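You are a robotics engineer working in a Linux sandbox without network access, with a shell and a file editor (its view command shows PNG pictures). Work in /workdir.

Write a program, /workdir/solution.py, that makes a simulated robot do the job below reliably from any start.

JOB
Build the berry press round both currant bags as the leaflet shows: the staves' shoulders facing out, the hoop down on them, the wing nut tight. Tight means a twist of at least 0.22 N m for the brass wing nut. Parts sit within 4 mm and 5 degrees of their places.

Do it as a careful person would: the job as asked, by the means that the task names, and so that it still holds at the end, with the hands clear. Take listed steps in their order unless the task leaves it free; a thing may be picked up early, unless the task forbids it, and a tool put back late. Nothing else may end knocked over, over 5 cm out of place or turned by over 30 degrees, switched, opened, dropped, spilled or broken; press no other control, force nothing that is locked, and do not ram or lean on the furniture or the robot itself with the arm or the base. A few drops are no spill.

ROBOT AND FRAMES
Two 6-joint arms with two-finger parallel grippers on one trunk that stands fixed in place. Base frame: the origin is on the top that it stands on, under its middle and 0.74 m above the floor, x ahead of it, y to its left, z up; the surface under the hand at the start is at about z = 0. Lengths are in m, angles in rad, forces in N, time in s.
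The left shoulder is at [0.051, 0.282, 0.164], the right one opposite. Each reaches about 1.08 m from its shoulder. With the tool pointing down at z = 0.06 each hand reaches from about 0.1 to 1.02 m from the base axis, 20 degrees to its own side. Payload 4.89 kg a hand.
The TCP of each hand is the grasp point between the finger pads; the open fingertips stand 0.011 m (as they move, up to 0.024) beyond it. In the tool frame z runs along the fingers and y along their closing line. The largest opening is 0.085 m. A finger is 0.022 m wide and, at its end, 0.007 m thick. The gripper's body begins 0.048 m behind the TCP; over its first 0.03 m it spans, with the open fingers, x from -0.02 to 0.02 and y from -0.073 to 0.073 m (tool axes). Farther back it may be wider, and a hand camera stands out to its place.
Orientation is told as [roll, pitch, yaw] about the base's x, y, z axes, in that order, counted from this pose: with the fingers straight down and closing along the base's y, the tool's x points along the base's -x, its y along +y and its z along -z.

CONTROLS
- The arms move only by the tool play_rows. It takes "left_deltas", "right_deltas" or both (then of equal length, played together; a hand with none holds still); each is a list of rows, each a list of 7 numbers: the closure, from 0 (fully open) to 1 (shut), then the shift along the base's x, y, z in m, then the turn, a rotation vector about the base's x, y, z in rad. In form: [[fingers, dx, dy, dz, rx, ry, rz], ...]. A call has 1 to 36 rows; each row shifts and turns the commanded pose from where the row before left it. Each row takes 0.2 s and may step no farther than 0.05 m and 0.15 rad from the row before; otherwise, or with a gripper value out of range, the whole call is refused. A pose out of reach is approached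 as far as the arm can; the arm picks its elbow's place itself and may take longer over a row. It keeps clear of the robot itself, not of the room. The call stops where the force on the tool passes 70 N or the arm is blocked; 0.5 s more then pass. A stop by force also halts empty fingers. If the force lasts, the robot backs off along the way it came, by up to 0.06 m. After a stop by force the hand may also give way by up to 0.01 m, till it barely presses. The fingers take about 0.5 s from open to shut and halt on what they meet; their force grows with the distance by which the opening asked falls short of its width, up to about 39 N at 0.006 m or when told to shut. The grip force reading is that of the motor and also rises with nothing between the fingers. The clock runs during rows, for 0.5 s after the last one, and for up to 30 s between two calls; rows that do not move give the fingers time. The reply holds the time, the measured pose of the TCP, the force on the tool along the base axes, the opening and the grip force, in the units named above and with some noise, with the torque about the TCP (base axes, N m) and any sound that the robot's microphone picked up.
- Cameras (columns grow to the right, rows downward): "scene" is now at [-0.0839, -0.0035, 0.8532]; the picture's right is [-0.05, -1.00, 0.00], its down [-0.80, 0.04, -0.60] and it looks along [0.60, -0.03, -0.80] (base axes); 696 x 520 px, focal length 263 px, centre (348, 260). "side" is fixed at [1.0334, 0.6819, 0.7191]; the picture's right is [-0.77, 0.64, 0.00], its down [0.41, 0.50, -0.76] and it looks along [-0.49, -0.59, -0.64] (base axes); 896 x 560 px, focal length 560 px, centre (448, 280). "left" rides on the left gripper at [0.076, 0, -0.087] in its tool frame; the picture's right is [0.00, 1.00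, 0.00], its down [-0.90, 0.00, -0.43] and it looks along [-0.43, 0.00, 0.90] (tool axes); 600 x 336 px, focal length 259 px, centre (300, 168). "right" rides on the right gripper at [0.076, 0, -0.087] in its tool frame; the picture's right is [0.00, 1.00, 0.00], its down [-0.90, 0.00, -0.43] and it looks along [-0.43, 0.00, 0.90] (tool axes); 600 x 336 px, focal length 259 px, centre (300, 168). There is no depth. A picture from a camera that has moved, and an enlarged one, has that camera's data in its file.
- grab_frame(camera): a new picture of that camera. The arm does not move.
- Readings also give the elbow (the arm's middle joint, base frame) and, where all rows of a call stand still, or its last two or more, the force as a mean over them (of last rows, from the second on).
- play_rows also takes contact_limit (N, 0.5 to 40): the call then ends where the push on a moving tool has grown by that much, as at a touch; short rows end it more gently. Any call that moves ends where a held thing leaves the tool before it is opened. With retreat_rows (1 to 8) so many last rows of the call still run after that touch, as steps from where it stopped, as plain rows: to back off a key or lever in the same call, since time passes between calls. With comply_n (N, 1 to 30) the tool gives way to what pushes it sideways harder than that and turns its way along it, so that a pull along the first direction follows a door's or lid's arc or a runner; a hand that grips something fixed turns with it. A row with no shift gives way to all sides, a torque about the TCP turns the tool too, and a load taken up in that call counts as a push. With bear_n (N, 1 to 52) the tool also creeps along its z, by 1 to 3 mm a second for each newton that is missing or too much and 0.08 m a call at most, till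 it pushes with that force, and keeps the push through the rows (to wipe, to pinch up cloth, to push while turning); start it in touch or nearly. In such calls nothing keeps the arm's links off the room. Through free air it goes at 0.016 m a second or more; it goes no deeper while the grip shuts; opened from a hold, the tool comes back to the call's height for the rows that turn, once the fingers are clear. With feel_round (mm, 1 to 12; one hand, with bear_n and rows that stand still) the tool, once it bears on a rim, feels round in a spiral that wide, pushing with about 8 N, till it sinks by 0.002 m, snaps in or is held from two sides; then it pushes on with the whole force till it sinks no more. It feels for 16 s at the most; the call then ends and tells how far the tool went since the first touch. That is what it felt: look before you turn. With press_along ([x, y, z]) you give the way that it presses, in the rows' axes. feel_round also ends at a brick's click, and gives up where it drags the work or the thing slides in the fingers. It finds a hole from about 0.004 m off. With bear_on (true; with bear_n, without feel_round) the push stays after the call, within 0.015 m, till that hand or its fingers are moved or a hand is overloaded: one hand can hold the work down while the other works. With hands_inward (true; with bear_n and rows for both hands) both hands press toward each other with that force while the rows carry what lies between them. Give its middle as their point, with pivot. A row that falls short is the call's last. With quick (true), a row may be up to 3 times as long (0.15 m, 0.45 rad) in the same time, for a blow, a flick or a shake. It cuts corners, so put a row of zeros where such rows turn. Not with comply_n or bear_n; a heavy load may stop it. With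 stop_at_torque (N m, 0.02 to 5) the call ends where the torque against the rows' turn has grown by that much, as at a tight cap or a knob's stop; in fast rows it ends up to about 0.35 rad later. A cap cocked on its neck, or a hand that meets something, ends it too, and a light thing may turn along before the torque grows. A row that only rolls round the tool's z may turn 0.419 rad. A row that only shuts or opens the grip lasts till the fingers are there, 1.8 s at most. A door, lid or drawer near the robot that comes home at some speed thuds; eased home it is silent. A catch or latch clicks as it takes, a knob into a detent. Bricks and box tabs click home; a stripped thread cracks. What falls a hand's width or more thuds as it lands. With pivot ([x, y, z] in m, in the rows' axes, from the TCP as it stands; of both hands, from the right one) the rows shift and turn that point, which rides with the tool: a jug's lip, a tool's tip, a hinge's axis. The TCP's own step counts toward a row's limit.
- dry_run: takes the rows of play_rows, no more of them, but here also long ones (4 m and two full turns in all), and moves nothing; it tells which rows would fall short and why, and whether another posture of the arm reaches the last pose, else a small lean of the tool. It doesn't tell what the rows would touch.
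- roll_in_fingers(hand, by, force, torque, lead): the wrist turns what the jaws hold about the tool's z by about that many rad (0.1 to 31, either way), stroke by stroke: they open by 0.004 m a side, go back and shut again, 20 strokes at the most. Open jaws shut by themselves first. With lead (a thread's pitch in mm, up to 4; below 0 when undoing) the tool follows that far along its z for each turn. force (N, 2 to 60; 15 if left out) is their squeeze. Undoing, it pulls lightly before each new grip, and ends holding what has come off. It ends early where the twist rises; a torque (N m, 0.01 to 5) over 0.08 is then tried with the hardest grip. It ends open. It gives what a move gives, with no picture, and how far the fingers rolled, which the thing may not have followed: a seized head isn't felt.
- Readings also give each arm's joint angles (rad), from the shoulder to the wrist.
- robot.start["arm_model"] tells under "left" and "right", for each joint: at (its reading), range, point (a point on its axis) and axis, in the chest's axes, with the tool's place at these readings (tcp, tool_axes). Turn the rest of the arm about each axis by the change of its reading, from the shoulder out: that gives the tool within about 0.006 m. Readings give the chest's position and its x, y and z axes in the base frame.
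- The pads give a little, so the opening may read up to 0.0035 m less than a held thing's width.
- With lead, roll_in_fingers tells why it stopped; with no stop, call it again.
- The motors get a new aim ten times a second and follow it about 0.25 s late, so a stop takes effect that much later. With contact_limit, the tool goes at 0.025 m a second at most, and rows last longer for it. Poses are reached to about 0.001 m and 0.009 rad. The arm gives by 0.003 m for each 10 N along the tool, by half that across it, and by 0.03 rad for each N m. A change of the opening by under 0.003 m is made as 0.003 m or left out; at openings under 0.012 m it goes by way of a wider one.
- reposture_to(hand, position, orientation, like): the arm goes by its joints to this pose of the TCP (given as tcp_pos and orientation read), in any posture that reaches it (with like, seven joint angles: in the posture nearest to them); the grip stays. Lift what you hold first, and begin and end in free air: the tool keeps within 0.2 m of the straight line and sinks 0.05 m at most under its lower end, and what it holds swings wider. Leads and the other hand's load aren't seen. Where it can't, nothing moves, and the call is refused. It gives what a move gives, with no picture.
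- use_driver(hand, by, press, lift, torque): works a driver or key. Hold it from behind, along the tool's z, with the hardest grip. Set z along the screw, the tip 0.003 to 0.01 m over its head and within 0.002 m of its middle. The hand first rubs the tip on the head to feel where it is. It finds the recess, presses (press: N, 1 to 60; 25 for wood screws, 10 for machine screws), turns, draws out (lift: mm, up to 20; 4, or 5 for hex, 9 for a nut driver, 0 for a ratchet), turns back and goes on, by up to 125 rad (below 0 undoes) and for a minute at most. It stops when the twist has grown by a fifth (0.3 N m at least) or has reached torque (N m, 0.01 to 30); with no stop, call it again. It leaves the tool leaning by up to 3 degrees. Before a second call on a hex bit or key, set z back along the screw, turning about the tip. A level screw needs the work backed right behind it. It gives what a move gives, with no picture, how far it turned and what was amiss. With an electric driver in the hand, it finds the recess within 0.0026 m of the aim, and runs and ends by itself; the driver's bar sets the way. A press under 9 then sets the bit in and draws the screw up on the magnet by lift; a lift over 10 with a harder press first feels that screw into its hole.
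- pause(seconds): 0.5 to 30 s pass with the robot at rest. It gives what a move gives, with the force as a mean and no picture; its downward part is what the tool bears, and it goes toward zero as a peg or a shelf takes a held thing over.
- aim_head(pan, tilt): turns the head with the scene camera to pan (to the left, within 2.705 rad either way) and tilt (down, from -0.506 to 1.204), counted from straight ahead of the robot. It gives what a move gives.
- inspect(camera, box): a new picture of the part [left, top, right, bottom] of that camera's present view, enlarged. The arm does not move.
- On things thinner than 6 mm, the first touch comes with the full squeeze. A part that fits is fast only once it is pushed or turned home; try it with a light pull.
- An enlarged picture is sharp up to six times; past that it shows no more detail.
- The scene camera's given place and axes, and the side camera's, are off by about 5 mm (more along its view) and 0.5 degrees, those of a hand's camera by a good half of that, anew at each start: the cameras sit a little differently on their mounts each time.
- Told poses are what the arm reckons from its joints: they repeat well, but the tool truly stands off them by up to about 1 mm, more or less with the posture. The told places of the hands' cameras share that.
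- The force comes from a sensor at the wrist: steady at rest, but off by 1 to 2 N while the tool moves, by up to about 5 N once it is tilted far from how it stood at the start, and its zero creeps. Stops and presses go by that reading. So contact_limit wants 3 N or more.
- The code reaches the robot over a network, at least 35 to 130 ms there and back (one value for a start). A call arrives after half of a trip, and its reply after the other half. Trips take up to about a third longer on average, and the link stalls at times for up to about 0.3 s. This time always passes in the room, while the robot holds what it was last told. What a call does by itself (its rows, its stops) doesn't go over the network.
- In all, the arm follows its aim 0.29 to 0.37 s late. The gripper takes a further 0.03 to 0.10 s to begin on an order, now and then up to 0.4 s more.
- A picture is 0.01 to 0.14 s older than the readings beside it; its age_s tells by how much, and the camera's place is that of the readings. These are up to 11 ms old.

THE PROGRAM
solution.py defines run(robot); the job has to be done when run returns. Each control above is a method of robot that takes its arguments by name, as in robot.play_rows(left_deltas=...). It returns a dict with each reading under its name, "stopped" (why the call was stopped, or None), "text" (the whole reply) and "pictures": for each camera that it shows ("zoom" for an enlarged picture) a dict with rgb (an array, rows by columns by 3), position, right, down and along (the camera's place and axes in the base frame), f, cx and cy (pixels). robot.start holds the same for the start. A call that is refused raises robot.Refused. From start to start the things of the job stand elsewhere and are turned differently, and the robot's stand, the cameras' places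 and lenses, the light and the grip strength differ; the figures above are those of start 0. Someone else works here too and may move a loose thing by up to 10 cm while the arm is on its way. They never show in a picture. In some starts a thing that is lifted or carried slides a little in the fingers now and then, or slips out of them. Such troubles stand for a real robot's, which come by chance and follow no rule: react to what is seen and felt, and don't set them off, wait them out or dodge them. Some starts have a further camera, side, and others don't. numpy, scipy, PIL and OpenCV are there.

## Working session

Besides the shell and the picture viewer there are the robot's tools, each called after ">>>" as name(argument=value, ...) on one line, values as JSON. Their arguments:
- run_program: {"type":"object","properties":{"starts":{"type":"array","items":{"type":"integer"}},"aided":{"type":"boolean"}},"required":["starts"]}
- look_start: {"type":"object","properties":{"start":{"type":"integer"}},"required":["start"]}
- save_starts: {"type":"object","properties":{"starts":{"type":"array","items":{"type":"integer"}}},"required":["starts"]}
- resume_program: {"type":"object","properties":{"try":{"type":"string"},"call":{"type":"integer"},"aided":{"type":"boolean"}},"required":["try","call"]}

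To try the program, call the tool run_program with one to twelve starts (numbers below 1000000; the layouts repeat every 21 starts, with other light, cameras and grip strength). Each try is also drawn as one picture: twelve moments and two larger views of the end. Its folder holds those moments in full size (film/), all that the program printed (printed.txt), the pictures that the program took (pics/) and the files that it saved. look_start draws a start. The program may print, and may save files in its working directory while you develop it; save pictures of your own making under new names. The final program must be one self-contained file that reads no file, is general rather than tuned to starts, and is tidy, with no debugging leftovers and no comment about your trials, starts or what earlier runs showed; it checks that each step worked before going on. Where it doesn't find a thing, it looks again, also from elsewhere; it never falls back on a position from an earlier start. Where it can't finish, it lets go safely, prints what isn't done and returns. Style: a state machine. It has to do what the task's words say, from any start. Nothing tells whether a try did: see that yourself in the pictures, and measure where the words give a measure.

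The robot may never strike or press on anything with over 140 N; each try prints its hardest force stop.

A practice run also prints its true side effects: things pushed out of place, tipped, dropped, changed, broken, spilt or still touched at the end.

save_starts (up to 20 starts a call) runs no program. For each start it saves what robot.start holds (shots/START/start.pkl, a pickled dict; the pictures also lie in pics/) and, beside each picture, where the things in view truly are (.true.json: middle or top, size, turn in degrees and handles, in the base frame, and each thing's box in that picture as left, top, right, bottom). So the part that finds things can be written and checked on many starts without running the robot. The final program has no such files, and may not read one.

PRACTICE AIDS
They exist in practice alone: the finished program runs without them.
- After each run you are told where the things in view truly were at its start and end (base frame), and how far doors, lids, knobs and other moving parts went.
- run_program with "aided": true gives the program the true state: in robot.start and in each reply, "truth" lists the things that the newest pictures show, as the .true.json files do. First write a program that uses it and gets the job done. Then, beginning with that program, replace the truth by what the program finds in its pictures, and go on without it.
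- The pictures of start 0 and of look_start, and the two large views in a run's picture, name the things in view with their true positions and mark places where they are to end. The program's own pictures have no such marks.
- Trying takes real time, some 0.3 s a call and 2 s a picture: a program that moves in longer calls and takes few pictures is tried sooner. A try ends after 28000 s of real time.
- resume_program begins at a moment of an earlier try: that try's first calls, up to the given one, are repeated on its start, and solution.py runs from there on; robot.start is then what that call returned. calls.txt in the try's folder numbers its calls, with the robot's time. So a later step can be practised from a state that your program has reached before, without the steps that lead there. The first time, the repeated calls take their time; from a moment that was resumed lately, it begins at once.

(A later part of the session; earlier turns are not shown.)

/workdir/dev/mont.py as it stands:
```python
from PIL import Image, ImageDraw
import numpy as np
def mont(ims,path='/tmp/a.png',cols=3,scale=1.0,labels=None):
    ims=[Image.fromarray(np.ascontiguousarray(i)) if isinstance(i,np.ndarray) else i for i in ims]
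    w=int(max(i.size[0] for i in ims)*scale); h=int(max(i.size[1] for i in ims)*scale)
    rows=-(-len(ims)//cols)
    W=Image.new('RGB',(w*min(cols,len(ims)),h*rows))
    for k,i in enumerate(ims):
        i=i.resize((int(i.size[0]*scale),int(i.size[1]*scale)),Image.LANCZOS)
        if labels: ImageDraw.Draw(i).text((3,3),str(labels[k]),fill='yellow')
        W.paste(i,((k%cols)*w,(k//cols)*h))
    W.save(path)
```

```bash
cd /workdir && cat src/30_fit.py && cat dev/sub.py dev/tail.py
```

```text
# ---------------------------------------------------------------- pictures and edge fits

CONTRAST = np.vstack([np.full(3, 1 / 3), np.sqrt(2) * (np.eye(3) - 1 / 3)]).astype(np.float32)


class View:
    """A picture with its camera's place. `hand` lists the (shape, pose) of the fingers in it."""

    def __init__(self, picture, mount=np.eye(4), hand=()):
        self.rgb = np.ascontiguousarray(picture["rgb"])
        axes = np.column_stack([picture["right"], picture["down"], picture["along"]])
        self.told = pose(picture["position"], Rotation.from_matrix(axes).as_matrix())
        self.camera = self.told @ mount
        self.f = picture["f"]
        self.centre = np.array([picture["cx"], picture["cy"]]) - 0.5
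        self.size = np.array(self.rgb.shape[1::-1])
        self.hand = list(hand)
        self._blurred, self._responses = {}, {}

    @property
    def eye(self):
        return self.camera[:3, 3]

    def local(self, points):
        return (points - self.eye) @ self.camera[:3, :3]

    def project(self, points):
        local = self.local(points)
        return self.centre + self.f * local[..., :2] / np.maximum(local[..., 2:], 1e-3)

    def rays(self, pixels):
        flat = (np.asarray(pixels, float) - self.centre) / self.f
        return np.concatenate([flat, np.ones_like(flat[..., :1])], -1) @ self.camera[:3, :3].T

    def on_level(self, pixels, z):
        rays = self.rays(pixels)
        return self.eye + rays * ((z - self.eye[2]) / np.minimum(rays[..., 2:], -1e-6))

    def holds(self, pixels, border=0):
        return ((pixels >= border) & (pixels <= self.size - 1 - border)).all(-1)

    def tones(self, step):
        """The picture on a scale that gives dark and bright edges like weight."""
        if step not in self._blurred:
            image = np.log(self.rgb.astype(np.float32) + 40)
            self._blurred[step] = cv2.GaussianBlur(image, (0, 0), 0.7 * step)
        return self._blurred[step]

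    def responses(self, spread):
        """For eight edge directions: how well an edge near each pixel runs that way (0 to 255)."""
        if spread not in self._responses:
            step = 1 if spread < 4 else 2
            slopes = [cv2.Sobel(self.tones(step), cv2.CV_32F, *order, scale=step / 8) for order in ((1, 0), (0, 1))]
            across, down = (cv2.transform(slope, CONTRAST) for slope in slopes)
            xx, xy, yy = (np.einsum("ijk,ijk->ij", a, b) for a, b in ((across, across), (across, down), (down, down)))
            along = [np.sqrt(np.abs(xx * c * c + xy * (2 * c * s) + yy * s * s)) for c, s in circle(1, 16)[:8].tolist()]
            disc = cv2.getStructuringElement(cv2.MORPH_ELLIPSE, (2 * spread + 1,) * 2)
            clear = [np.maximum(along[k] - 1.5 * along[k - 4], 0) for k in range(8)]
            self._responses[spread] = np.stack([cv2.dilate((255 * c / (c + 0.02)).astype(np.uint8), disc) for c in clear])
        return self._responses[spread]

    def unhidden(self, points, others=()):
        free = np.ones(len(points), bool)
        rays = unit(points - self.eye)
        for shape, frame in (*self.hand, *others):
            middle = carry(frame, shape.middle) - self.eye
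            near = np.flatnonzero(free & (middle @ middle - (rays @ middle) ** 2 < shape.radius ** 2))
            if len(near):
                back = inverse(frame)
                free[near] = ~shape.hides(carry(back, self.eye), carry(back, points[near] - 1.5 * MM * rays[near]))
        return free


def sample(image, pixels):
    pixels = pixels.astype(np.float32)
    return cv2.remap(image, pixels[..., 0], pixels[..., 1], cv2.INTER_LINEAR, borderMode=cv2.BORDER_REPLICATE)


class Edges:
    """The edge points of a posed shape in one view, each matched to a step in the picture."""

    FULL = 0.035

    def __init__(self, view, shape, frame, others=()):
        index = shape.seen_from(carry(inverse(frame), view.eye))
        points = carry(frame, shape.points[index])
        keep = view.holds(view.project(points), 3)
        keep[keep] = view.unhidden(points[keep], others)
        self.view, self.index, self.own = view, index[keep], shape.points[index[keep]]
        self.tangents = shape.tangents[self.index]

    def _project(self, frame):
        points = carry(frame, self.own)
        pixels = self.view.project(points)
        along = self.view.project(points + MM * self.tangents @ frame[:3, :3].T) - pixels
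        self.scale = self.view.local(points)[:, 2] / self.view.f
        self.share = np.clip(np.linalg.norm(along, axis=1) * self.scale / MM, 0, 1)
        self.normal = unit(along)[:, ::-1] * [1, -1]
        return points, pixels, unit(along)

    def sweep(self, frame, shifts, slack, most=120):
        """The summed edge response for each of many shifts of the pose, and the most it could be."""
        points = self._project(frame)[0]
        every = len(points) // most + 1
        maps = self.view.responses(int(np.clip(round(slack / np.median(self.scale)), 0, 6)))
        way = np.round(heading(self.normal[::every].T) * 8 / np.pi).astype(int) % 8
        pixels = np.clip(self.view.project(points[::every] + shifts[:, None]) + 0.5, 0, self.view.size - 1).astype(int)
        share = self.share[::every] * every
        return maps[way, pixels[..., 1], pixels[..., 0]] @ share / 255, share.sum()

    def match(self, frame, reach):
        """Looks for each point's step within `reach` (m) across its edge."""
        view, (_, pixels, along) = self.view, self._project(frame)
        span = max(reach / np.median(self.scale), 1.5)
        step = 1 if span < 12 else 2 if span < 24 else 3
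        offsets = step * np.arange(-int(span / step) - 3, int(span / step) + 4)
        line = pixels[:, None] + offsets[:, None] * self.normal[:, None]
        profile = sum(sample(view.tones(step), line + k * step * along[:, None]) for k in (-1.5, 0, 1.5)) / 3
        slope = np.linalg.norm((profile[:, 2:] - profile[:, :-2]) @ CONTRAST.T, axis=2) / 2
        before, peak, after = slope[:, :-2], slope[:, 1:-1], slope[:, 2:]
        worth = (peak >= before) * (peak > after) * peak / (peak + self.FULL)
        worth *= np.exp(-0.7 * (offsets[2:-2] / span) ** 2)
        best = np.arange(len(pixels)), worth.argmax(1)
        between = (before[best] - after[best]) / np.minimum(2 * (before[best] - 2 * peak[best] + after[best]), -1e-9)
        self.found = pixels + (offsets[2:-2][best[1]] + step * np.clip(between, -0.5, 0.5))[:, None] * self.normal
        self.strength = np.clip(peak[best] / self.FULL, 0, 1) * (worth[best] > 0)

    def misses(self, frame):
        """How far each point lies from its step (m), and how that changes as the point moves."""
        view, points = self.view, carry(frame, self.own)
        local = view.local(points)
        miss = ((view.project(points) - self.found) * self.normal).sum(1) * self.scale
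        inward = -(self.normal * local[:, :2]).sum(1) / local[:, 2]
        return points, miss, np.column_stack([self.normal, inward]) @ view.camera[:3, :3].T

    def weights(self, miss, reach):
        limit = np.maximum(reach, 1.5 * self.scale)
        return self.share * self.strength ** 2 * np.clip(1 - (miss / limit) ** 2, 0, 1) ** 2

    def agreement(self, frame):
        miss = self.misses(frame)[1]
        return self.strength * np.exp(-0.5 * (miss / np.maximum(0.5 * MM, 0.8 * self.scale)) ** 2)


def nudged(frame, middle, step):
    """The pose after a small shift and a small turn about `middle`."""
    change = turn(step[3:])
    return pose(middle + step[:3] + change @ (frame[:3, 3] - middle), change @ frame[:3, :3])


def visible_edges(views, shape, frame, others):
    edges = [Edges(view, shape, frame, others) for view in views]
    return [each for each in edges if len(each.own) > 5]


def edge_score(views, shape, frame, others=()):
    """The share of the shape's visible edges that the pictures bear out."""
    edges = visible_edges(views, shape, frame, others)
    for each in edges:
        each.match(frame, 1.2 * MM)
    return sum(each.share @ each.agreement(frame) for each in edges) / (sum(each.share.sum() for each in edges) + 10)


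def square_grid(reach, step, axes=np.eye(3)):
    ticks = step * np.arange(-round(reach / step), round(reach / step) + 1)
    return np.array(list(itertools.product(ticks, ticks))) @ axes[:, :2].T


def slide(views, shape, frame, shifts, slack, others=()):
    """Tries the pose at each shift. Gives the best one's score and pose."""
    total, most = np.zeros(len(shifts)), 10.0
    for edges in visible_edges(views, shape, frame, others):
        response, share = edges.sweep(frame, shifts, slack)
        total, most = total + response, most + share
    return total.max() / most, shifted(frame, shifts[total.argmax()])


LOOSE = np.array([20 * MM] * 3 + [20 * DEG] * 3)
LEVEL = np.array([20 * MM, 20 * MM, 0.3 * MM, 20 * DEG, 20 * DEG, 20 * DEG])
FLAT = np.array([20 * MM, 20 * MM, 0.05 * MM, 0.05 * DEG, 0.05 * DEG, 20 * DEG])


def fit(views, shape, frame, others=(), reaches=(4, 2.5, 1.5, 1, 1), give=LOOSE, axes=np.eye(3)):
    """Draws the pose onto the pictures' edges. `give` tells how far it may stray, along `axes`."""
    start, start_middle = frame, carry(frame, shape.middle)
    prior = np.kron(np.eye(2), axes.T) / np.asarray(give)[:, None]
    looked_from, edges = None, []
    for reach in np.array(reaches) * MM:
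        if looked_from is None or apart(frame, looked_from)[0] > 2 * MM or apart(frame, looked_from)[1] > 2 * DEG:
            looked_from, edges = frame, visible_edges(views, shape, frame, others)
        if not edges:
            break
        for each in edges:
            each.match(frame, reach)
        for _ in range(2):
            middle = carry(frame, shape.middle)
            strayed = np.concatenate([middle - start_middle, turn_vector(frame[:3, :3] @ start[:3, :3].T)])
            normal, right = prior.T @ prior, -prior.T @ prior @ strayed
            for each in edges:
                points, miss, rate = each.misses(frame)
                rows = np.hstack([rate, np.cross(points - middle, rate)])
                weight = each.weights(miss, 1.3 * reach) / np.maximum(reach, each.scale) ** 2
                normal += rows.T @ (rows * weight[:, None])
                right -= rows.T @ (miss * weight)
            frame = nudged(frame, middle, np.linalg.solve(normal, right))
    return frame


def calibrate(views, shape, frame, others=()):
    """Fits the pose of a shape that stands level together with the error of the camera's mount."""
    prior = 1 / np.concatenate([FLAT, [3 * MM] * 3, [0.4 * DEG] * 3]) ** 2
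    mount = np.eye(4)
    for view in views:
        view.camera = view.told
    for coarse, reach in ((18, 2), (6, 1.5), (0, 1.5), (0, 1), (0, 1)):
        edges = visible_edges(views, shape, frame, others)
        for each in edges:
            shifts = square_grid(coarse * MM, MM, each.view.camera[:3, :3])
            each.match(slide([each.view], shape, frame, shifts, 0.7 * MM, others)[1] if coarse else frame, reach * MM)
        for _ in range(3):
            normal, right = np.diag(prior), np.zeros(12)
            right[6:] = -prior[6:] * np.concatenate([mount[:3, 3], turn_vector(mount[:3, :3])])
            for each in edges:
                points, miss, rate = each.misses(frame)
                own_rate = rate @ each.view.camera[:3, :3]
                rows = np.hstack([rate, np.cross(points - frame[:3, 3], rate),
                                  -own_rate, -np.cross(each.view.local(points), own_rate)])
                weight = each.weights(miss, 1.5 * (reach + coarse) * MM) / (2 * MM) ** 2
                normal += rows.T @ (rows * weight[:, None])
                right -= rows.T @ (miss * weight)
            step = np.linalg.solve(normal, right)
            frame = nudged(frame, frame[:3, 3], step[:6] * [1, 1, 0, 0, 0, 1])
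            mount = mount @ pose(step[6:9], turn(step[9:]))
            for view in views:
                view.camera = view.told @ mount
    return frame, mount
def sub(p, old, new):
    p='/workdir/src/'+p; s=open(p).read(); assert s.count(old)==1, (p, old, s.count(old)); open(p,'w').write(s.replace(old,new))
def cut(p, a, b, new):
    p='/workdir/src/'+p; s=open(p).read(); assert s.count(a)==1, (p,a,s.count(a)); i=s.index(a); j=s.index(b,i); open(p,'w').write(s[:i]+new+s[j:])


# ---- dev helpers
import os, pickle, time, json, signal, traceback
def _dog(*a): raise SystemExit('watchdog')
np.set_printoptions(precision=2, suppress=True, linewidth=200)
CALLS, SHOWN, T0 = [0], [0], time.time()
def _fmt(v):
    if isinstance(v, (float, np.floating)): return f"{v:.3g}" if abs(v) < 100 else f"{v:.1f}"
    if isinstance(v, np.ndarray): return "[" + " ".join(_fmt(float(round(x, 3 if np.abs(v).max() < 0.8 else 1))) for x in v.ravel()) + "]"
    return str(v)
def note(*a, level=1):
    line = " ".join(_fmt(v) for v in a)
    with open("log.txt", "a") as f: f.write(f"{CALLS[0]:4d} {time.time() - T0:5.0f} {line}\n")
    if level == 0: print(line)
def show(name, view, things, others=()):
    im = view.rgb.copy(); its = items(things); occl = its + items([o for o in others if o not in things])
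    for shape, frame in its:
        e = Edges(view, shape, frame, [o for o in occl if o[1] is not frame and o[0] is not BASE and o[0] is not RACK and o[0] is not TRAY])
        if len(e.own):
            for u, v in view.project(carry(frame, e.own)): cv2.circle(im, (int(u * 16), int(v * 16)), 10, (0, 255, 0), -1, cv2.LINE_AA, 4)
    cv2.imwrite(f"o{CALLS[0]:04d}_{name}.jpg", im[..., ::-1])
class Counting:
    def __init__(self, robot): self._r = robot
    def __getattr__(self, name):
        v = getattr(self._r, name)
        if not callable(v) or isinstance(v, type): return v
        def call(*a, **k):
            CALLS[0] += 1
            signal.alarm(0)
            r = v(*a, **k)
            signal.alarm(400)
            if CALLS[0] > 2200 or time.time() - T0 > 5400: raise SystemExit("watchdog: too long")
            return r
        return call
_NAMES = {id(globals()[n]): n for n in "BASE RACK TRAY LEAFLET BEHIND".split()}
class _P(pickle.Pickler):
    def persistent_id(self, o):
        if isinstance(o, type) and o.__module__ == Job.__module__ and globals().get(o.__name__) is o: return ("global", o.__name__)
        if isinstance(o, Kind): return ("kind", o.name)
        if isinstance(o, Shape):
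            if id(o) in _NAMES: return ("global", _NAMES[id(o)])
            for k in KINDS.values():
                if k.shape is o: return ("shape", k.name)
        if isinstance(o, Counting): return ("robot", "")
def checkpoint(job, tag=""):
    for t in job.things() + job.parts(): t._drawn_at, t._patches = None, {}
    with open(f"ck{CALLS[0]:04d}{tag}.pkl", "wb") as f: _P(f).dump(job.__dict__)
    note("checkpoint", tag, len(job.built))
def start(robot):
    proxy = Counting(robot); signal.signal(signal.SIGALRM, _dog)
    if robot.start.get("clock", 1) == 0:
        job = Job(proxy); return job, job.begin
    here = "_" + os.path.basename(os.getcwd()).split("_")[1] + "/"
    path, state = next(line for line in open("/workdir/dev/resume.txt") if here in line).split()[:2]
    class U(pickle.Unpickler):
        def persistent_load(self, p):
            return {"kind": lambda: KINDS[p[1]], "shape": lambda: KINDS[p[1]].shape, "global": lambda: globals()[p[1]], "robot": lambda: proxy}[p[0]]()
        def find_class(self, m, n):
            return globals()[n] if n in ("Arm", "Thing", "Part", "Shape", "Solid", "Transfer", "Grasp", "View") else super().find_class(m, n)
    job = Job.__new__(Job); job.__dict__.update(U(open(path, "rb")).load())
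    CALLS[0] = int(os.path.basename(path)[2:6])
    if os.path.exists("/workdir/dev/exp.py"): exec(open("/workdir/dev/exp.py").read(), globals())
    return job, getattr(job, state) if hasattr(job, state) else (lambda: globals()[state](job))
```

```bash
cd /workdir && grep -n "stopped" runs/035_start64/log.txt | grep -v "changed by as much" | cut -c1-330; grep -n "stopped" runs/035_start64/calls.txt | head -5; sed -n 586,595p runs/035_start64/log.txt | cut -c1-300; sed -n 738,745p runs/035_start64/log.txt | cut -c1-300
```

```text
554: 490   712     left 28 {} at [558.4 351.5 262.7] roll -0.094 F [1.1 1.1 0.1] T [-0.15 0.13 -0.1] w 0 stopped in row 10 (left hand): the held thing left the tool; the commanded pose is now the measured one
555: 490   712 !! Setback the left arm did not arrive: stopped in row 10 (left hand): the held thing left the tool; the commanded pose is now the measured one
590: 534   758     left 3 {} at [596.4 388.7 45.1] roll 0.0236 F [-0.1 0.9 10.5] T [-0.9 -0.2 -0.1] w 14.1 stopped in row 1 (left hand): the force on the tool passed its limit at 70 N (the readings are from after the stop); the commanded pose is now the measured one
816: 744  1049     left 3 {} at [596.4 381.7 45] roll 0.0198 F [0.6 -0.1 3.3] T [-0.08 0 0.04] w 28.3 stopped in row 2 (left hand): the force on the tool passed its limit at 70 N (the readings are from after the stop); the commanded pose is now the measured one
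1135:1029  1495     left 35 {'bear_n': 3, 'stop_at_torque': 0.25} at [441.2 -58.9 200.5] roll 1.76 F [1.7 1.5 0.3] T [-0.22 0.19 -0.35] w 30.4 stopped in row 8 (left hand): the torque grew by the amount asked; the commanded pose is now the measured one
 530   755     left 4 {'contact_limit': 8} at [596.3 386.8 66] roll 0.0294 F [1.1 1.4 -0.4] T [-0.18 0.15 0.05] w 64 None
 531   755   seen 0.806 newest 0.737 [-0.4 0.4 1.8] 0.448 tilt 176.2 z -5.75
 532   756     left 4 {} at [595.3 385.5 66.9] roll 0.0316 F [1.1 1.6 -1] T [-0.21 0.16 0.04] w 64 None
 533   757     left 8 {'contact_limit': 6} at [594.5 388.1 39] roll 0.024 F [1.6 1.2 -0.3] T [-0.16 0.21 0.06] w 64 None
 534   758     left 3 {} at [596.4 388.7 45.1] roll 0.0236 F [-0.1 0.9 10.5] T [-0.9 -0.2 -0.1] w 14.1 stopped in row 1 (left hand): the force on the tool passed its limit at 70 N (the readings are from after the stop); the commanded pose is now the measured one
 534   758   gripped -33.7 12.3 [-0.1 0.9 10.5]
 534   758 !! Setback the fingers did not close on the board
 535   759     left 3 {} at [596.2 388.5 45.8] roll 0.0235 F [1.4 1.1 -0.4] T [-0.15 0.2 0.04] w 22.1 None
 536   760     left 9 {'contact_limit': 15} at [595.2 388.2 83.9] roll 0.0274 F [1.4 0.9 -1.4] T [-0.12 0.22 0.04] w 22.1 None
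 537   761 leaflet 0.76 [0.286 -0.017] -8.39
 674   956   seen 0.824 newest 0.782 [-0.151 0.178 0.458] 0.248 tilt 176.7 z -6.06
 675   957     left 4 {} at [595.4 382.4 67.9] roll 0.0115 F [1.3 2.1 -0.8] T [-0.31 0.18 0.04] w 63.6 None
 676   958     left 8 {'contact_limit': 6} at [593.9 384.6 37.9] roll 0.0115 F [0.8 1.9 -0.2] T [-0.26 0.09 0.05] w 63.6 None
 677   959     left 3 {} at [595.7 385.4 45.6] roll 0.00625 F [-0.7 4.2 16.4] T [-0.58 0.01 0.03] w 14.1 None
 677   959   gripped -33.7 40 [-0.7 4.2 16.4]
 677   959 !! Setback the fingers did not close on the board
 678   960     left 3 {} at [595.6 385.4 45.7] roll 0.00622 F [1.2 1.7 -0.9] T [-0.23 0.18 0.05] w 22.1 None
 679   961     left 9 {'contact_limit': 15} at [593.7 384.1 77.9] roll 0.0122 F [1.3 1.4 -0.9] T [-0.19 0.19 0.04] w 22.1 None
```

```bash
cd /workdir && grep -n "mount\|  base \|^.\{11\}base" runs/035_start64/log.txt | cut -c1-200 | head -70; sed -n 918,1000p runs/035_start64/log.txt | cut -c1-170
```

```text
22:  41    43 base 0.796 [0.441 -0.056] 17.3
29:  53    61 mount right 6 [-1.3 -0.6 1] [-0.073 -0.053 0.039] 0.896 [0.441 -0.058] 89.3
51:  79   122   base 0.624 [-1.9 -0.5 0.2] -0.274
58:  91   137 mount left 6 [4.5 1.5 2.4] [-0.116 -0.328 -0.238] 0.743 [0.443 -0.057] 89.2
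89: 106   198   base 0.885 [-2.3 -0.8 -0.2] -0.03
98: 115   212   base 0.928 [0.182 -0.325 0.081] 0.0349
140: 150   260   base 0.889 [-0.15 -0.006 -0.065] -0.0342
149: 159   271   base 0.911 [0.224 -0.15 0.408] 0.0403
156: 167   278   base 0.891 [-0.133 0.32 0.178] -0.0012
184: 180   293   base 0.882 [0.016 -0.182 0.448] -0.0489
193: 189   303   base 0.817 [-0.289 0.114 0.324] -0.0187
211: 203   320   base 0.845 [0.098 -0.105 0.367] 0.0498
220: 212   330   base 0.808 [-0.107 0.179 0.318] -0.0303
238: 226   349   base 0.876 [0.311 0.037 0.47] 0.0666
247: 235   361   base 0.796 [-0.29 0.108 0.331] 0.0627
266: 250   380   base 0.795 [0.134 -0.306 0.409] -0.0348
275: 259   392   base 0.825 [-0.166 -0.327 0.505] -0.165
294: 274   417   base 0.776 [-0.036 0.517 0.293] 0.0291
303: 283   428   base 0.774 [0.195 0.12 0.45] 0.023
321: 297   444   base 0.758 [0.176 -0.33 0.425] -0.0868
331: 307   457   base 0.763 [-0.266 -0.17 0.601] 0.244
349: 321   475   base 0.809 [0.325 0.239 0.299] -0.201
358: 330   486   base 0.755 [0.041 0.408 0.573] 0.02
377: 345   508   base 0.745 [-0.297 -0.106 0.574] -0.0708
386: 354   520   base 0.787 [0.061 -0.324 0.738] 0.14
404: 368   537   base 0.748 [0.144 0.288 0.403] -0.0913
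413: 377   549   base 0.77 [-0.118 -0.04 0.246] -0.091
456: 413   605   base 0.752 [0.022 0.212 0.593] 0.0234
465: 422   617   base 0.78 [0.1 -0.3 0.9] 0.0179
472: 430   627   base 0.744 [-0.017 0.221 0.239] 0.125
500: 444   650   base 0.685 [2.6 0.2 0.4] -0.0738
509: 453   662   base 0.699 [-0.227 -0.088 0.399] -0.164
528: 468   684   base 0.666 [0.322 -0.192 0.05] 0.26
538: 478   700   base 0.647 [-0.217 -0.124 0.437] 0.106
565: 519   730   base 0.596 [0.336 0.667 -0.078] 0.137
569: 525   736   base 0.577 [-0.559 -0.058 0.116] -0.313
602: 563   776   base 0.513 [-0.3 1.1 -0.5] 0.27
606: 569   783   base 0.574 [0.3 -1 0.5] -0.243
753: 696   973   base 0.546 [0.545 0.391 0.048] 0.205
757: 702   980   base 0.575 [-0.598 -0.387 0.088] -0.21
827: 772  1069   base 0.557 [0.102 0.384 0.004] 0.377
831: 778  1076   base 0.576 [-0.048 -0.3 0.076] -0.393
896: 825  1178   base 0.703 [-2.3 -0.5 0.1] 0.209
905: 834  1191   base 0.732 [-0.098 -0.113 0.415] -0.297
912: 842  1198   base 0.711 [0.146 -0.141 0.303] 0.0908
934: 857  1222   base 0.606 [2.1 0.7 0.5] 0.00594
943: 866  1231   base 0.648 [-0.17 -0.502 0.701] 0.0354
962: 881  1249   base 0.642 [0.349 0.298 -0.129] -0.0202
971: 890  1260   base 0.657 [-0.372 0.204 0.185] -0.293
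978: 898  1269   base 0.63 [0.396 -0.008 -0.153] 0.339
1008: 919  1298   base 0.678 [-2.4 -0.7 0.3] 0.00158
1018: 929  1312   base 0.699 [0.104 -0.014 0.23] 0.0459
1038: 945  1335   base 0.646 [2.2 0.6 0.1] -0.0882
1046: 952  1346   base 0.622 [-0.242 0.439 0.128] -0.124
1135:1029  1495     left 35 {'bear_n': 3, 'stop_at_torque': 0.25} at [441.2 -58.9 200.5] roll 1.76 F [1.7 1.5 0.3] T [-0.22 0.19 -0.35] w 30.4 stopped in row 8 (left hand): the torque grew by the amou
1148:1040  1506   base 0.634 [0.285 -0.291 -0.137] 0.157
 842  1203 == block 0 left [0.631 0.262 0.02] merit 0.571 16 10 give 0 t 1466.5
 843  1205     right 16 {} at [340.1 -560.2 480.8] roll 0.912 F [0.2 0.2 0.7] T [-0.03 0.06 -0.01] w 85.3 None
 844  1206     left 3 {} at [340.6 559.6 480.1] roll -0.905 F [1 1 -1.3] T [-0.13 0.14 0.01] w 39.7 None
 845  1208     left 24 {} at [572.1 254.5 137.4] roll 1.2 F [0.8 0.3 -0.5] T [-0.04 0.1 0.03] w 39.7 None
 846  1208   seen 0.832 newest 0.832 [-0.636 0.255 0.003] 0.57 tilt 0.541 z 8.09
 847  1209     left 6 {} at [618.1 234.1 75.3] roll 1.25 F [1 0.7 -1.2] T [-0.09 0.15 0] w 39.7 None
 848  1210     left 4 {'contact_limit': 8} at [618.3 233.7 67.9] roll 1.24 F [1 0.8 -1.4] T [-0.11 0.15 0.01] w 39.7 None
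 849  1210   seen 0.7 newest 0.58 [-0.7 -0.3 1.3] 0.364 tilt 0.89 z 9.23
 850  1211     left 4 {} at [616.2 234.6 69.3] roll 1.24 F [1 0.6 -1] T [-0.06 0.14 0.02] w 39.7 None
 851  1212     left 8 {'contact_limit': 6} at [617.0 234.2 38.7] roll 1.23 F [0.8 0.5 -1.2] T [-0.05 0.1 0.03] w 39.7 None
 852  1212     left 3 {} at [616.9 234.2 38.8] roll 1.23 F [1 0.5 -0.6] T [-0.08 0.14 0.02] w 23.9 None
 852  1212   gripped -0.1 39.7 [1 0.5 -0.6]
 853  1214     left 6 {'contact_limit': 20} at [616.7 234.1 58.9] roll 1.23 F [0.7 0.3 -2.1] T [-0.08 0.09 -0.01] w 23.9 None
 854  1219     left 36 {} at [476.8 -71.5 246.5] roll -2.33 F [1.1 1 -1.3] T [-0.14 0.15 0.02] w 23.9 None
 855  1220     left 7 {} at [471.5 -83.9 246.5] roll -2.48 F [1.3 0.6 -1.4] T [-0.07 0.17 0] w 23.9 None
 856  1221   in hand 0.713 0.706 [1.3 0.7 1.2] [-0.335 0.038 -0.03] 23.9
 857  1222   base 0.606 [2.1 0.7 0.5] 0.00594
 858  1223     left 4 {} at [471.5 -82.9 247.1] roll -2.49 F [1.1 0.8 -1.8] T [-0.11 0.15 0.02] w 23.9 None
 859  1225     left 17 {'contact_limit': 8} at [472.3 -82.1 164.8] roll -2.49 F [1.3 1 -1.1] T [-0.13 0.16 0.02] w 23.9 None
 860  1227     left 9 {'contact_limit': 6} at [472.5 -82.3 158.6] roll -2.49 F [0.6 0.9 -0.3] T [-0.1 0.08 0.02] w 23.9 stopped in row 9 (left hand): the force on the too
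 860  1227   lowered [0.347 -0.038 0.082] [0.6 0.9 -0.3] [-0.1 0.08 0.02] True
 861  1228     left 3 {} at [472.5 -82.3 158.6] roll -2.49 F [0.9 0.9 -1.1] T [-0.12 0.1 0.02] w 33.6 None
 862  1229     left 6 {'contact_limit': 8} at [472.5 -82.5 188.5] roll -2.49 F [1.1 0.9 -1.2] T [-0.12 0.16 0.01] w 33.6 None
 864  1230     left 5 {} at [472.2 -82.4 235.7] roll -2.49 F [1.5 1.5 -1.6] T [-0.19 0.21 0.01] w 33.6 None
 865  1231     left 8 {} at [472.2 -122.6 218.4] roll -2.44 F [1 0.6 -0.6] T [-0.07 0.13 0.01] w 33.6 None
 866  1231   base 0.648 [-0.17 -0.502 0.701] 0.0354
 867  1232   seen 0.728 newest 0.708 [0.789 0.318 0.103] 0.525 tilt 0.38 z 127.9
 867  1232   misfit 1.52 0.55
 867  1232 checkpoint  16
 867  1233 == block 1 left [0.47 0.386 0.019] merit 0.432 16 10 give 0 t 1605.3
 868  1234     left 3 {} at [472.3 -122.6 218.4] roll -2.44 F [1 0.7 -0.5] T [-0.08 0.13 0.01] w 39.7 None
 869  1237     left 36 {} at [440.3 435.5 138.6] roll -0.408 F [1.3 0.9 -1] T [-0.13 0.19 0.02] w 39.7 None
 870  1237     left 1 {} at [440.2 435.4 138.6] roll -0.408 F [1.2 1 -1] T [-0.14 0.18 0.02] w 39.7 None
 871  1238   seen 0.793 newest 0.793 [-0.167 -0.381 -0.064] 0.552 tilt 2.27 z 6.36
 872  1238     left 6 {} at [439.6 384.6 73.9] roll -0.28 F [1.5 1.4 -0.9] T [-0.2 0.21 0.02] w 39.7 None
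 873  1239     left 4 {'contact_limit': 8} at [439.8 384.6 67] roll -0.279 F [1.3 0.7 -1] T [-0.08 0.19 0.03] w 39.7 None
 874  1239   seen 0.741 newest 0.726 [-0.3 0.7 1.3] 0.88 tilt 1.66 z 7.62
 875  1240     left 4 {} at [438.6 386.0 67.3] roll -0.29 F [0.7 1.1 -1] T [-0.14 0.09 0.03] w 39.7 None
 876  1241     left 8 {'contact_limit': 6} at [438.1 386.9 37.4] roll -0.3 F [1.4 1.1 -0.6] T [-0.17 0.2 0.01] w 39.7 None
 877  1242     left 3 {} at [438.1 386.9 37.7] roll -0.3 F [1.5 0.8 0] T [-0.12 0.19 0.01] w 23.9 None
 877  1242   gripped -0.1 39.7 [1.5 0.8 0]
 878  1243     left 6 {'contact_limit': 20} at [437.9 386.9 58] roll -0.3 F [1.6 1 -2] T [-0.14 0.24 0] w 23.9 None
 879  1247     left 33 {} at [474.8 -33.1 246.1] roll -2.54 F [1.6 1 -1.7] T [-0.14 0.23 0.01] w 23.9 None
 880  1248   in hand 0.782 0.742 [1.5 0.8 0.4] [-0.031 0.365 -0.558] 23.9
 881  1249   base 0.642 [0.349 0.298 -0.129] -0.0202
 882  1250     left 4 {} at [474.0 -32.8 247.4] roll -2.56 F [1.9 1 -1.6] T [-0.14 0.27 0.01] w 23.9 None
 883  1253     left 17 {'contact_limit': 8} at [473.9 -32 164.1] roll -2.56 F [1.2 1.1 -1.2] T [-0.16 0.17 0.03] w 23.9 None
 884  1255     left 9 {'contact_limit': 6} at [474.0 -32.1 157.7] roll -2.56 F [0.8 0.8 -0.1] T [-0.11 0.1 0.02] w 23.9 stopped in row 9 (left hand): the force on the too
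 884  1255   lowered [0.312 0.223 -0.343] [0.8 0.8 -0.1] [-0.11 0.1 0.02] True
 885  1256     left 3 {} at [474.0 -32.1 157.6] roll -2.56 F [0.8 0.7 -0.9] T [-0.08 0.11 0.03] w 33.6 None
 886  1257     left 7 {'contact_limit': 8} at [473.4 -32 187.3] roll -2.56 F [1.2 1.1 -1.5] T [-0.16 0.18 -0.01] w 33.6 None
 888  1258     left 5 {} at [473.2 -32.3 236.0] roll -2.56 F [1.4 1 -1.4] T [-0.14 0.18 0.01] w 33.6 None
 889  1259     left 11 {} at [472.5 -71.8 235.7] roll -2.51 F [1.4 1.3 -0.9] T [-0.18 0.2 0] w 33.6 None
 890  1260   base 0.657 [-0.372 0.204 0.185] -0.293
 891  1260   seen 0.775 newest 0.734 [1 1.2 0.2] 0.598 tilt 0.296 z 128.1
 891  1260   misfit 2.01 0.373
 892  1264     left 31 {} at [474.5 -57.5 278.4] roll 0.506 F [1.2 0.9 -2.2] T [-0.1 0.29 0.12] w 33.6 None
 893  1264     left 3 {} at [474.5 -57.5 278.4] roll 0.506 F [1.1 0.9 -1.9] T [-0.11 0.27 0.12] w 85.3 None
 895  1266     left 8 {} at [386.8 -57 301.6] roll 0.731 F [1.1 0.9 -1.1] T [-0.13 0.16 0.01] w 85.3 None
 897  1268     left 17 {} at [445.8 5.5 303.7] roll -0.932 F [1.3 0.8 -1.6] T [-0.12 0.18 0.01] w 85.3 None
 898  1269   base 0.63 [0.396 -0.008 -0.153] 0.339
 898  1269   audit block 0 0.589 2.82 0.645 True
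 898  1269   audit block 1 0.695 3.04 0.668 True
 898  1269   audit plate 0 0.279 0.31 0.353 False
 898  1269 checkpoint  16
 898  1271 == block 1 left [0.446 -0.031 0.14] merit 0.571 16 10 give 0 t 1668.0
 899  1272     left 3 {} at [445.8 5.4 303.7] roll -0.934 F [1.1 1.1 -1.3] T [-0.17 0.16 0.02] w 39.9 None
 900  1274     left 17 {} at [475.5 -82.1 258.1] roll -2.49 F [1.3 1.6 -1.3] T [-0.23 0.19 0.02] w 39.9 None
 901  1275   seen 0.755 newest 0.755 [-1 0 0] 0.326 tilt 0.184 z 128.1
 902  1276     left 6 {} at [476.8 -31.3 231.4] roll -2.56 F [1.2 0.9 -1.4] T [-0.14 0.16 0] w 39.9 None
 903  1277     left 6 {'contact_limit': 8} at [477.7 -31.7 187.7] roll -2.56 F [1 0.8 -1.4] T [-0.1 0.13 0.04] w 39.9 None
 904  1277   seen 0.756 newest 0.727 [0.122 -0.326 0.532] 0.23 tilt 0.366 z 128.5
 904  1277   misfit 2.26 0.839
 905  1278     left 9 {'contact_limit': 15} at [477.9 -31.5 230.3] roll -2.56 F [1 1.4 -1.2] T [-0.2 0.13 0] w 39.9 None
 905  1278 checkpoint  17
 905  1279 == plate 0 right [0.655 -0.3 0.015] merit 1.01 16 10 give 0 t 1561.1
 906  1282     left 31 {} at [340.0 560.1 479.9] roll -0.902 F [1.5 0.9 -1.2] T [-0.1 0.2 0] w 39.9 None
 907  1282     right 3 {} at [340.1 -560.2 480.8] roll 0.912 F [0.5 0.4 0.5] T [-0.07 0.08 0] w 47.3 None
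 908  1284     right 17 {} at [621.8 -294.9 149.2] roll 1.48 F [0.4 -1 0.3] T [0.11 0.03 -0.04] w 47.3 None
 909  1285   seen 0.873 newest 0.873 [0.287 0.121 0.113] 0.299 tilt 15.9 z 0.715
 910  1286     right 7 {} at [669.5 -300.7 66.3] roll 1.49 F [0.5 -0.5 0.5] T [0.07 0.05 -0.05] w 47.3 None
 911  1286     right 4 {'contact_limit': 8} at [669.4 -300.7 66.4] roll 1.48 F [0.9 -0.4 0.8] T [0.05 0.12 -0.02] w 47.3 None
 912  1287   seen 0.858 newest 0.795 [-0.1 -0.3 1] 0.172 tilt 16 z 1.61
```

```bash
cd /workdir && grep -h "mount" runs/03[345]_start*/log.txt | cut -c1-200; ls runs/035_start64 | head -20; cat dev/ck.py; cat dev/caltest.py
```

```text
  89    99 mount right 6 [1.6 2 -4.7] [0.085 -0.362 -0.011] 0.83 [0.441 -0.068] 84
 128   161 mount left 6 [-3.9 0.7 -2] [0.082 0.391 0.136] 0.833 [0.441 -0.068] 84
 695   850     left 35 {'bear_n': 3, 'stop_at_torque': 0.25} at [441.3 -67.6 198.7] roll 1.8 F [-1 0.6 1.1] T [-0.01 -0.06 -0.27] w 30.4 stopped in row 7 (left hand): the torque grew by the amount ask
  53    53 mount right 6 [-0.8 1.1 5.4] [0.234 -0.228 0.033] 0.911 [0.469 -0.013] 94.1
  91   116 mount left 6 [0.5 2.8 2.7] [0.013 0.303 0.025] 0.924 [0.468 -0.013] 94.2
 591   762     left 35 {'bear_n': 3, 'stop_at_torque': 0.25} at [469.2 -11.6 199.3] roll 1.79 F [0 -2.3 1] T [0.22 -0.08 -0.26] w 30.4 stopped in row 7 (left hand): the torque grew by the amount asked
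  53    57 mount right 6 [2.4 -0.7 -1.2] [-0.318 -0.51 0.129] 0.908 [0.442 -0.058] 89.3
  91   128 mount left 6 [1.1 -0.4 -3.7] [0.189 0.161 -0.016] 0.929 [0.44 -0.058] 89.2
 637   865     left 35 {'bear_n': 3, 'stop_at_torque': 0.25} at [441.2 -58.1 200.0] roll 1.79 F [1.5 0.2 1.2] T [-0.06 0 -0.34] w 30.4 stopped in row 7 (left hand): the torque grew by the amount asked
  52    52 mount right 6 [0.6 2.3 -2.4] [0.156 -0.259 0.066] 0.926 [0.478 0.082] 92.8
  91   105 mount left 6 [3.6 -0.6 -1.4] [-0.234 -0.18 0.101] 0.951 [0.478 0.08] 92.8
 728   927     left 35 {'bear_n': 3, 'stop_at_torque': 0.25} at [477.2 80.3 199.2] roll 1.81 F [1.4 -0.5 0.6] T [0.08 0.18 -0.25] w 30.4 stopped in row 7 (left hand): the torque grew by the amount ask
  53    53 mount right 6 [1.4 0.1 2.4] [-0.204 -0.043 -0.172] 0.921 [0.455 -0.019] 85
  91   123 mount left 6 [-1.7 0.2 4.5] [-0.195 0.144 0.118] 0.918 [0.454 -0.018] 85
 675   881     left 35 {'bear_n': 3, 'stop_at_torque': 0.25} at [454.4 -18.5 198.9] roll 1.75 F [1.6 1 0] T [0.06 0.17 -0.38] w 30.4 stopped in row 8 (left hand): the torque grew by the amount asked; 
  41    37 mount right 6 [-2.6 -0.6 0.1] [0.165 0.234 -0.052] 0.877 [0.454 0.08] 91.5
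  79   119 mount left 6 [-0.1 -1.8 -4.1] [0.31 -0.007 -0.162] 0.851 [0.455 0.08] 91.6
 727   926     left 35 {'bear_n': 3, 'stop_at_torque': 0.25} at [453.8 80.3 199.2] roll 1.84 F [0 -0.1 0.8] T [0.02 0.07 -0.31] w 30.3 stopped in row 7 (left hand): the torque grew by the amount asked
  41    35 mount right 6 [-0.9 1.1 -0.3] [0.043 0.266 -0.037] 0.897 [0.461 -0.1] 90
  79    99 mount left 6 [-1.9 2.7 -8.2] [-0.21 -0.104 -0.14] 0.957 [0.461 -0.101] 90
 653   831     left 35 {'bear_n': 3, 'stop_at_torque': 0.25} at [461.2 -101.3 198.6] roll 1.79 F [0.2 1.1 0.3] T [-0.21 -0.08 -0.29] w 30.4 stopped in row 7 (left hand): the torque grew by the amount 
  53    47 mount right 6 [1.3 0.4 -0.8] [-0.234 -0.074 0.269] 0.954 [0.456 0.089] 90.6
  91   139 mount left 6 [0.5 1.2 0.3] [0.469 -0.249 0.436] 0.842 [0.456 0.09] 90.5
 887  1351     left 35 {'bear_n': 3, 'stop_at_torque': 0.25} at [456.1 89.8 200.3] roll 1.85 F [0.4 0.8 0.5] T [-0.1 0.04 -0.29] w 30.4 stopped in row 7 (left hand): the torque grew by the amount aske
  52    49 mount right 6 [4.4 0.7 -1.4] [-0.237 0.241 -0.311] 0.888 [0.47 -0.054] 90.5
  91   139 mount left 6 [-0.9 -3.2 3.1] [0.114 -0.228 0.164] 0.877 [0.472 -0.055] 90.5
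 617  1010     left 35 {'bear_n': 3, 'stop_at_torque': 0.25} at [471.6 -55.6 198.3] roll 1.74 F [0.4 2 0.3] T [-0.18 -0.08 -0.51] w 30.4 stopped in row 8 (left hand): the torque grew by the amount ask
  53    47 mount right 6 [0.7 3.7 -2.3] [-0.221 -0.196 0.081] 0.912 [0.462 -0.101] 89.9
  91   142 mount left 6 [-0.315 -0.463 -0.23] [-0.3 0.246 -0.045] 0.909 [0.461 -0.101] 90
 705  1155     left 35 {'bear_n': 3, 'stop_at_torque': 0.25} at [461.2 -100.7 198.0] roll 1.82 F [-0.1 -3.8 0.4] T [0.19 -0.07 -0.06] w 30.4 stopped in row 7 (left hand): the torque grew by the amount
  52    46 mount right 6 [2.3 0.1 -2.9] [0.12 0.029 0.284] 0.913 [0.468 -0.122] -91.2
  91   135 mount left 6 [2.5 2.4 0] [-0.08 -0.158 -0.194] 0.932 [0.467 -0.12] -91.2
 720  1115     left 35 {'bear_n': 3, 'stop_at_torque': 0.25} at [467.8 -121.1 197.8] roll 1.8 F [0 0.1 -0.1] T [-0.05 -0.06 -0.18] w 30.4 stopped in row 7 (left hand): the torque grew by the amount as
  41    33 mount right 6 [2.3 0.9 -0.7] [-0.05 0.104 0.114] 0.891 [0.462 -0.1] 89.9
  79   120 mount left 6 [1.2 -0.9 1.3] [0.049 0.051 0.084] 0.896 [0.464 -0.099] 90
 610   962     left 35 {'bear_n': 3, 'stop_at_torque': 0.25} at [461.9 -101.2 199.9] roll 1.8 F [0.2 1.7 1.7] T [-0.2 0.11 -0.27] w 30.4 stopped in row 7 (left hand): the torque grew by the amount ask
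  53    50 mount right 6 [1.8 -0.2 -1.4] [-0.304 -0.24 -0.14] 0.852 [0.462 0.001] 89.9
  91   159 mount left 6 [-0.8 0 2.6] [-0.07 -0.267 0.03] 0.897 [0.461 0.001] 90
 997  1500     left 35 {'bear_n': 3, 'stop_at_torque': 0.25} at [462.1 1 199.8] roll 1.82 F [1.1 -1.2 0.7] T [0.05 0.04 -0.3] w 30.4 stopped in row 7 (left hand): the torque grew by the amount asked; 
  39    32 mount right 5 [-2.2 1.3 -2.4] [-0.016 0.035 -0.304] 0.896 [0.461 0.1] 90
  77   124 mount left 6 [-0.9 -0.8 1.1] [-0.165 0.1 0.396] 0.929 [0.462 0.098] 89.9
 782  1195     left 35 {'bear_n': 3, 'stop_at_torque': 0.25} at [461.3 98 198.1] roll 1.78 F [-0.5 -0.5 -0.1] T [0.04 -0.13 -0.3] w 30.3 stopped in row 7 (left hand): the torque grew by the amount ask
  52    56 mount right 6 [-1 -0.8 3.2] [-0.166 -0.256 0.06] 0.923 [0.449 -0.006] 92.1
  91   132 mount left 6 [-1.4 0.8 -3.6] [0.287 0.075 0.075] 0.912 [0.448 -0.005] 92.1
 656   989     left 35 {'bear_n': 3, 'stop_at_torque': 0.25} at [449.6 -5.5 198.2] roll 1.72 F [-0.3 -0.2 0] T [-0.03 -0.04 -0.49] w 30.4 stopped in row 8 (left hand): the torque grew by the amount as
  53    55 mount right 6 [-4 0.9 2.1] [-0.058 -0.001 -0.104] 0.895 [0.461 -0.018] 96.9
  91   133 mount left 6 [2.5 2.1 0.5] [0.053 -0.201 -0.123] 0.87 [0.463 -0.018] 96.8
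 668   993     left 35 {'bear_n': 3, 'stop_at_torque': 0.25} at [461.3 -18.4 198.9] roll 1.76 F [0.3 1 0.3] T [0.18 -0.09 -0.36] w 30.2 stopped in row 8 (left hand): the torque grew by the amount aske
  53    64 mount right 6 [1.4 -1.9 1.6] [-0.006 -0.304 -0.137] 0.913 [0.462 0.101] 90
  91   160 mount left 6 [1.6 1.4 3.9] [0.129 0.001 0.08] 0.912 [0.463 0.102] 90.1
1037  1591     left 35 {'bear_n': 3, 'stop_at_torque': 0.25} at [462.3 100.2 199.2] roll 1.86 F [0.2 -0.7 0] T [0.09 0.04 -0.23] w 30.4 stopped in row 7 (left hand): the torque grew by the amount aske
  53    61 mount right 6 [-2.1 1.6 0.5] [0.217 0.359 0.165] 0.898 [0.442 -0.068] 84
  92   140 mount left 6 [-2.2 -0.8 0.7] [-0.217 -0.054 0.112] 0.854 [0.441 -0.067] 84
 645   962     left 35 {'bear_n': 3, 'stop_at_torque': 0.25} at [441.4 -66.3 199.7] roll 1.82 F [-1.6 -0.8 0.5] T [0.11 -0.24 -0.36] w 30.4 stopped in row 7 (left hand): the torque grew by the amount 
  53    64 mount right 6 [-2.9 -1.1 6.6] [-0.074 0.065 -0.003] 0.94 [0.442 0.036] 90.6
  91   152 mount left 6 [1 -1.4 -3.8] [-0.057 -0.091 -0.08] 0.829 [0.443 0.035] 90.5
 687  1139     left 35 {'bear_n': 3, 'stop_at_torque': 0.25} at [442.0 34.8 199.2] roll 1.81 F [0.1 0.7 0.6] T [-0.12 0.08 -0.29] w 30.4 stopped in row 7 (left hand): the torque grew by the amount ask
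  53    58 mount right 6 [-0.7 -1.9 -2.8] [-0.11 0.03 0.26] 0.873 [0.469 -0.012] 94.1
  91   141 mount left 6 [1.9 0.8 3.2] [-0.038 0.114 0.089] 0.916 [0.469 -0.013] 94.1
 622   953     left 35 {'bear_n': 3, 'stop_at_torque': 0.25} at [468.1 -13.7 198.7] roll 1.78 F [-0.3 -0.9 0] T [-0.02 -0.13 -0.31] w 30.4 stopped in row 7 (left hand): the torque grew by the amount a
  53    61 mount right 6 [-1.3 -0.6 1] [-0.073 -0.053 0.039] 0.896 [0.441 -0.058] 89.3
  91   137 mount left 6 [4.5 1.5 2.4] [-0.116 -0.328 -0.238] 0.743 [0.443 -0.057] 89.2
1029  1495     left 35 {'bear_n': 3, 'stop_at_torque': 0.25} at [441.2 -58.9 200.5] roll 1.76 F [1.7 1.5 0.3] T [-0.22 0.19 -0.35] w 30.4 stopped in row 8 (left hand): the torque grew by the amount as
calls.txt
ck0091.pkl
ck0116.pkl
ck0137.pkl
ck0167.pkl
ck0190.pkl
ck0213.pkl
ck0236.pkl
ck0260.pkl
ck0284.pkl
ck0308.pkl
ck0331.pkl
ck0355.pkl
ck0378.pkl
ck0399.pkl
ck0430.pkl
ck0454.pkl
ck0479.pkl
ck0525.pkl
ck0569.pkl
import sys
src=open('/workdir/solution.py').read()
exec(compile(src,'solution.py','exec'))
def load_ck(path):
    class U(pickle.Unpickler):
        def persistent_load(self, p):
            return {"kind": lambda: KINDS[p[1]], "shape": lambda: KINDS[p[1]].shape, "global": lambda: globals()[p[1]], "robot": lambda: None}[p[0]]()
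    job = Job.__new__(Job); job.__dict__.update(U(open(path, "rb")).load()); return job
def note(*a,level=1): print(" ".join(_fmt(v) for v in a))
import glob, re
def run_views(d):
    """call number -> View (with mount and hand), from a run folder"""
    rows={}; last=0
    for l in open(d+'/log.txt'):
        m=re.match(r'\s*(\d+)\s+\d+     (left|right) \d+ .* w ([\d.]+)',l)
        if m: rows[int(m[1])]=(m[2],float(m[3]))
        last=int(l.split()[0])
    pics=sorted((f for f in glob.glob(d+'/pics/*.json') if not os.path.basename(f).startswith('000')),key=lambda f:int(os.path.basename(f).split('_')[0]))
    first=min(rows); calls=[c for c in range(first,last+1) if c not in rows]
    job=load_ck(sorted(glob.glob(d+'/ck*.pkl'))[0])
    table=dict(zip(calls,pics[1:] if first>1 else pics))
    def get(c):
        f=table[c]; p=json.load(open(f)); p={k:np.array(v) if isinstance(v,list) else v for k,v in p.items()}
        p['rgb']=cv2.imread(f[:-4]+'png')[...,::-1]
        name,w=rows[max(r for r in rows if r<c)]
        v=View(p,getattr(job,name).mount)
        tool=v.told@inverse(pose(LENS,np.column_stack([Y_AXIS,np.cross(SIGHT,Y_AXIS),SIGHT])))
        v.hand=[(fingers(round(w)),tool)]; v.tool=tool
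        return v
    return get
_l=open('/workdir/dev/lib.py').read(); exec(_l[_l.index('def overlay'):])
sys.path.insert(0,'/workdir/dev')
from mont import mont
def survey_before(d,c):
    """the wide views of the last survey of one arm that ends at or before call c"""
    get=run_views(d); moves={int(l.split()[0]) for l in open(d+'/log.txt') if re.match(r'\s*\d+\s+\d+     (left|right) \d+ ',l)}
    views=[]; k=c; side=None
    rows={int(l.split()[0]):l.split()[2] for l in open(d+'/log.txt') if re.match(r'\s*\d+\s+\d+     (left|right) \d+ ',l)}
    while k>4 and len(views)<5 and c-k<48:
        if not any(j in moves for j in range(k-3,k+1)) and k-4 in moves:
            if side and rows[k-4]!=side: break
            side=rows[k-4]; t=[get(j) for j in range(k-3,k+1)]; v=t[0]
            v.rgb=np.vstack([np.hstack([t[0].rgb,t[1].rgb]),np.hstack([t[2].rgb,t[3].rgb])]); v.size=np.array(v.rgb.shape[1::-1]); views.insert(0,v); k-=4
        else:
            if views and k not in moves: break
            k-=1
    return side,views
exec(open('/workdir/dev/ck.py').read())
def note(*a,level=1): pass
def early(d):
    """(arm -> (survey views, close views)) of the first round"""
    pics=sorted((f for f in glob.glob(d+'/pics/*.json') if not os.path.basename(f).startswith('000')),key=lambda f:int(os.path.basename(f).split('_')[0]))
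    out={'right':([],[]),'left':([],[])}; tiles=[]; order=['right','left']; 
    def load(f):
        p=json.load(open(f)); p={k:np.array(v) if isinstance(v,list) else v for k,v in p.items()}; p['rgb']=cv2.imread(f[:-4]+'png')[...,::-1]; return p
    def hand(v):
        tool=v.told@inverse(pose(LENS,np.column_stack([Y_AXIS,np.cross(SIGHT,Y_AXIS),SIGHT]))); v.hand=[(fingers(85),tool)]; return v
    for f in pics:
        if 'scene' in f: continue
        p=load(f)
        central=abs(p['cx']-300)<2 and abs(p['cy']-168)<2
        if central: out[order[0]][1].append(hand(View(p)))
        else:
            if out[order[0]][1]:
                order.pop(0)
                if not order: break
            tiles.append(p)
            if len(tiles)==4:
                out[order[0]][0].append(hand(View(dict(tiles[0],rgb=np.vstack([np.hstack([t['rgb'] for t in tiles[k:k+2]]) for k in (0,2)])))));tiles=[]
    return out
if __name__=='__main__':
  for d in sys.argv[1:]:
    job=load_ck(sorted(glob.glob(d+'/ck*.pkl'))[0]); E=early(d)
    tr=json.load(open(glob.glob(f'/workdir/shots/{int(d.split("start")[1])%21}/pics/*scene.true.json')[0]))
    for arm,(sv,cl) in E.items():
        line=f"{d[-8:]} {arm:5s} {len(sv)} {len(cl)}"
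        for use in (cl,cl+sv[-3:]):
            fr,m=calibrate(use,BASE,job.base.frame)
            for v in sv+cl: v.camera=v.told@m
            s,f2=follow_part(sv[-3:],Thing(BASE,fr),[],10*MM,SETTLED)
            line+=f" | yaw {heading(fr[:,0])/DEG:.2f} xy {(fr[:2,3]/MM).round(1)} t {(m[:3,3]/MM).round(1)} r {(turn_vector(m[:3,:3])/DEG).round(2)} sc {edge_score(cl,BASE,fr):.2f} surv {((f2-fr)[:2,3]/MM).round(1)}"
        print(line,flush=True)
```

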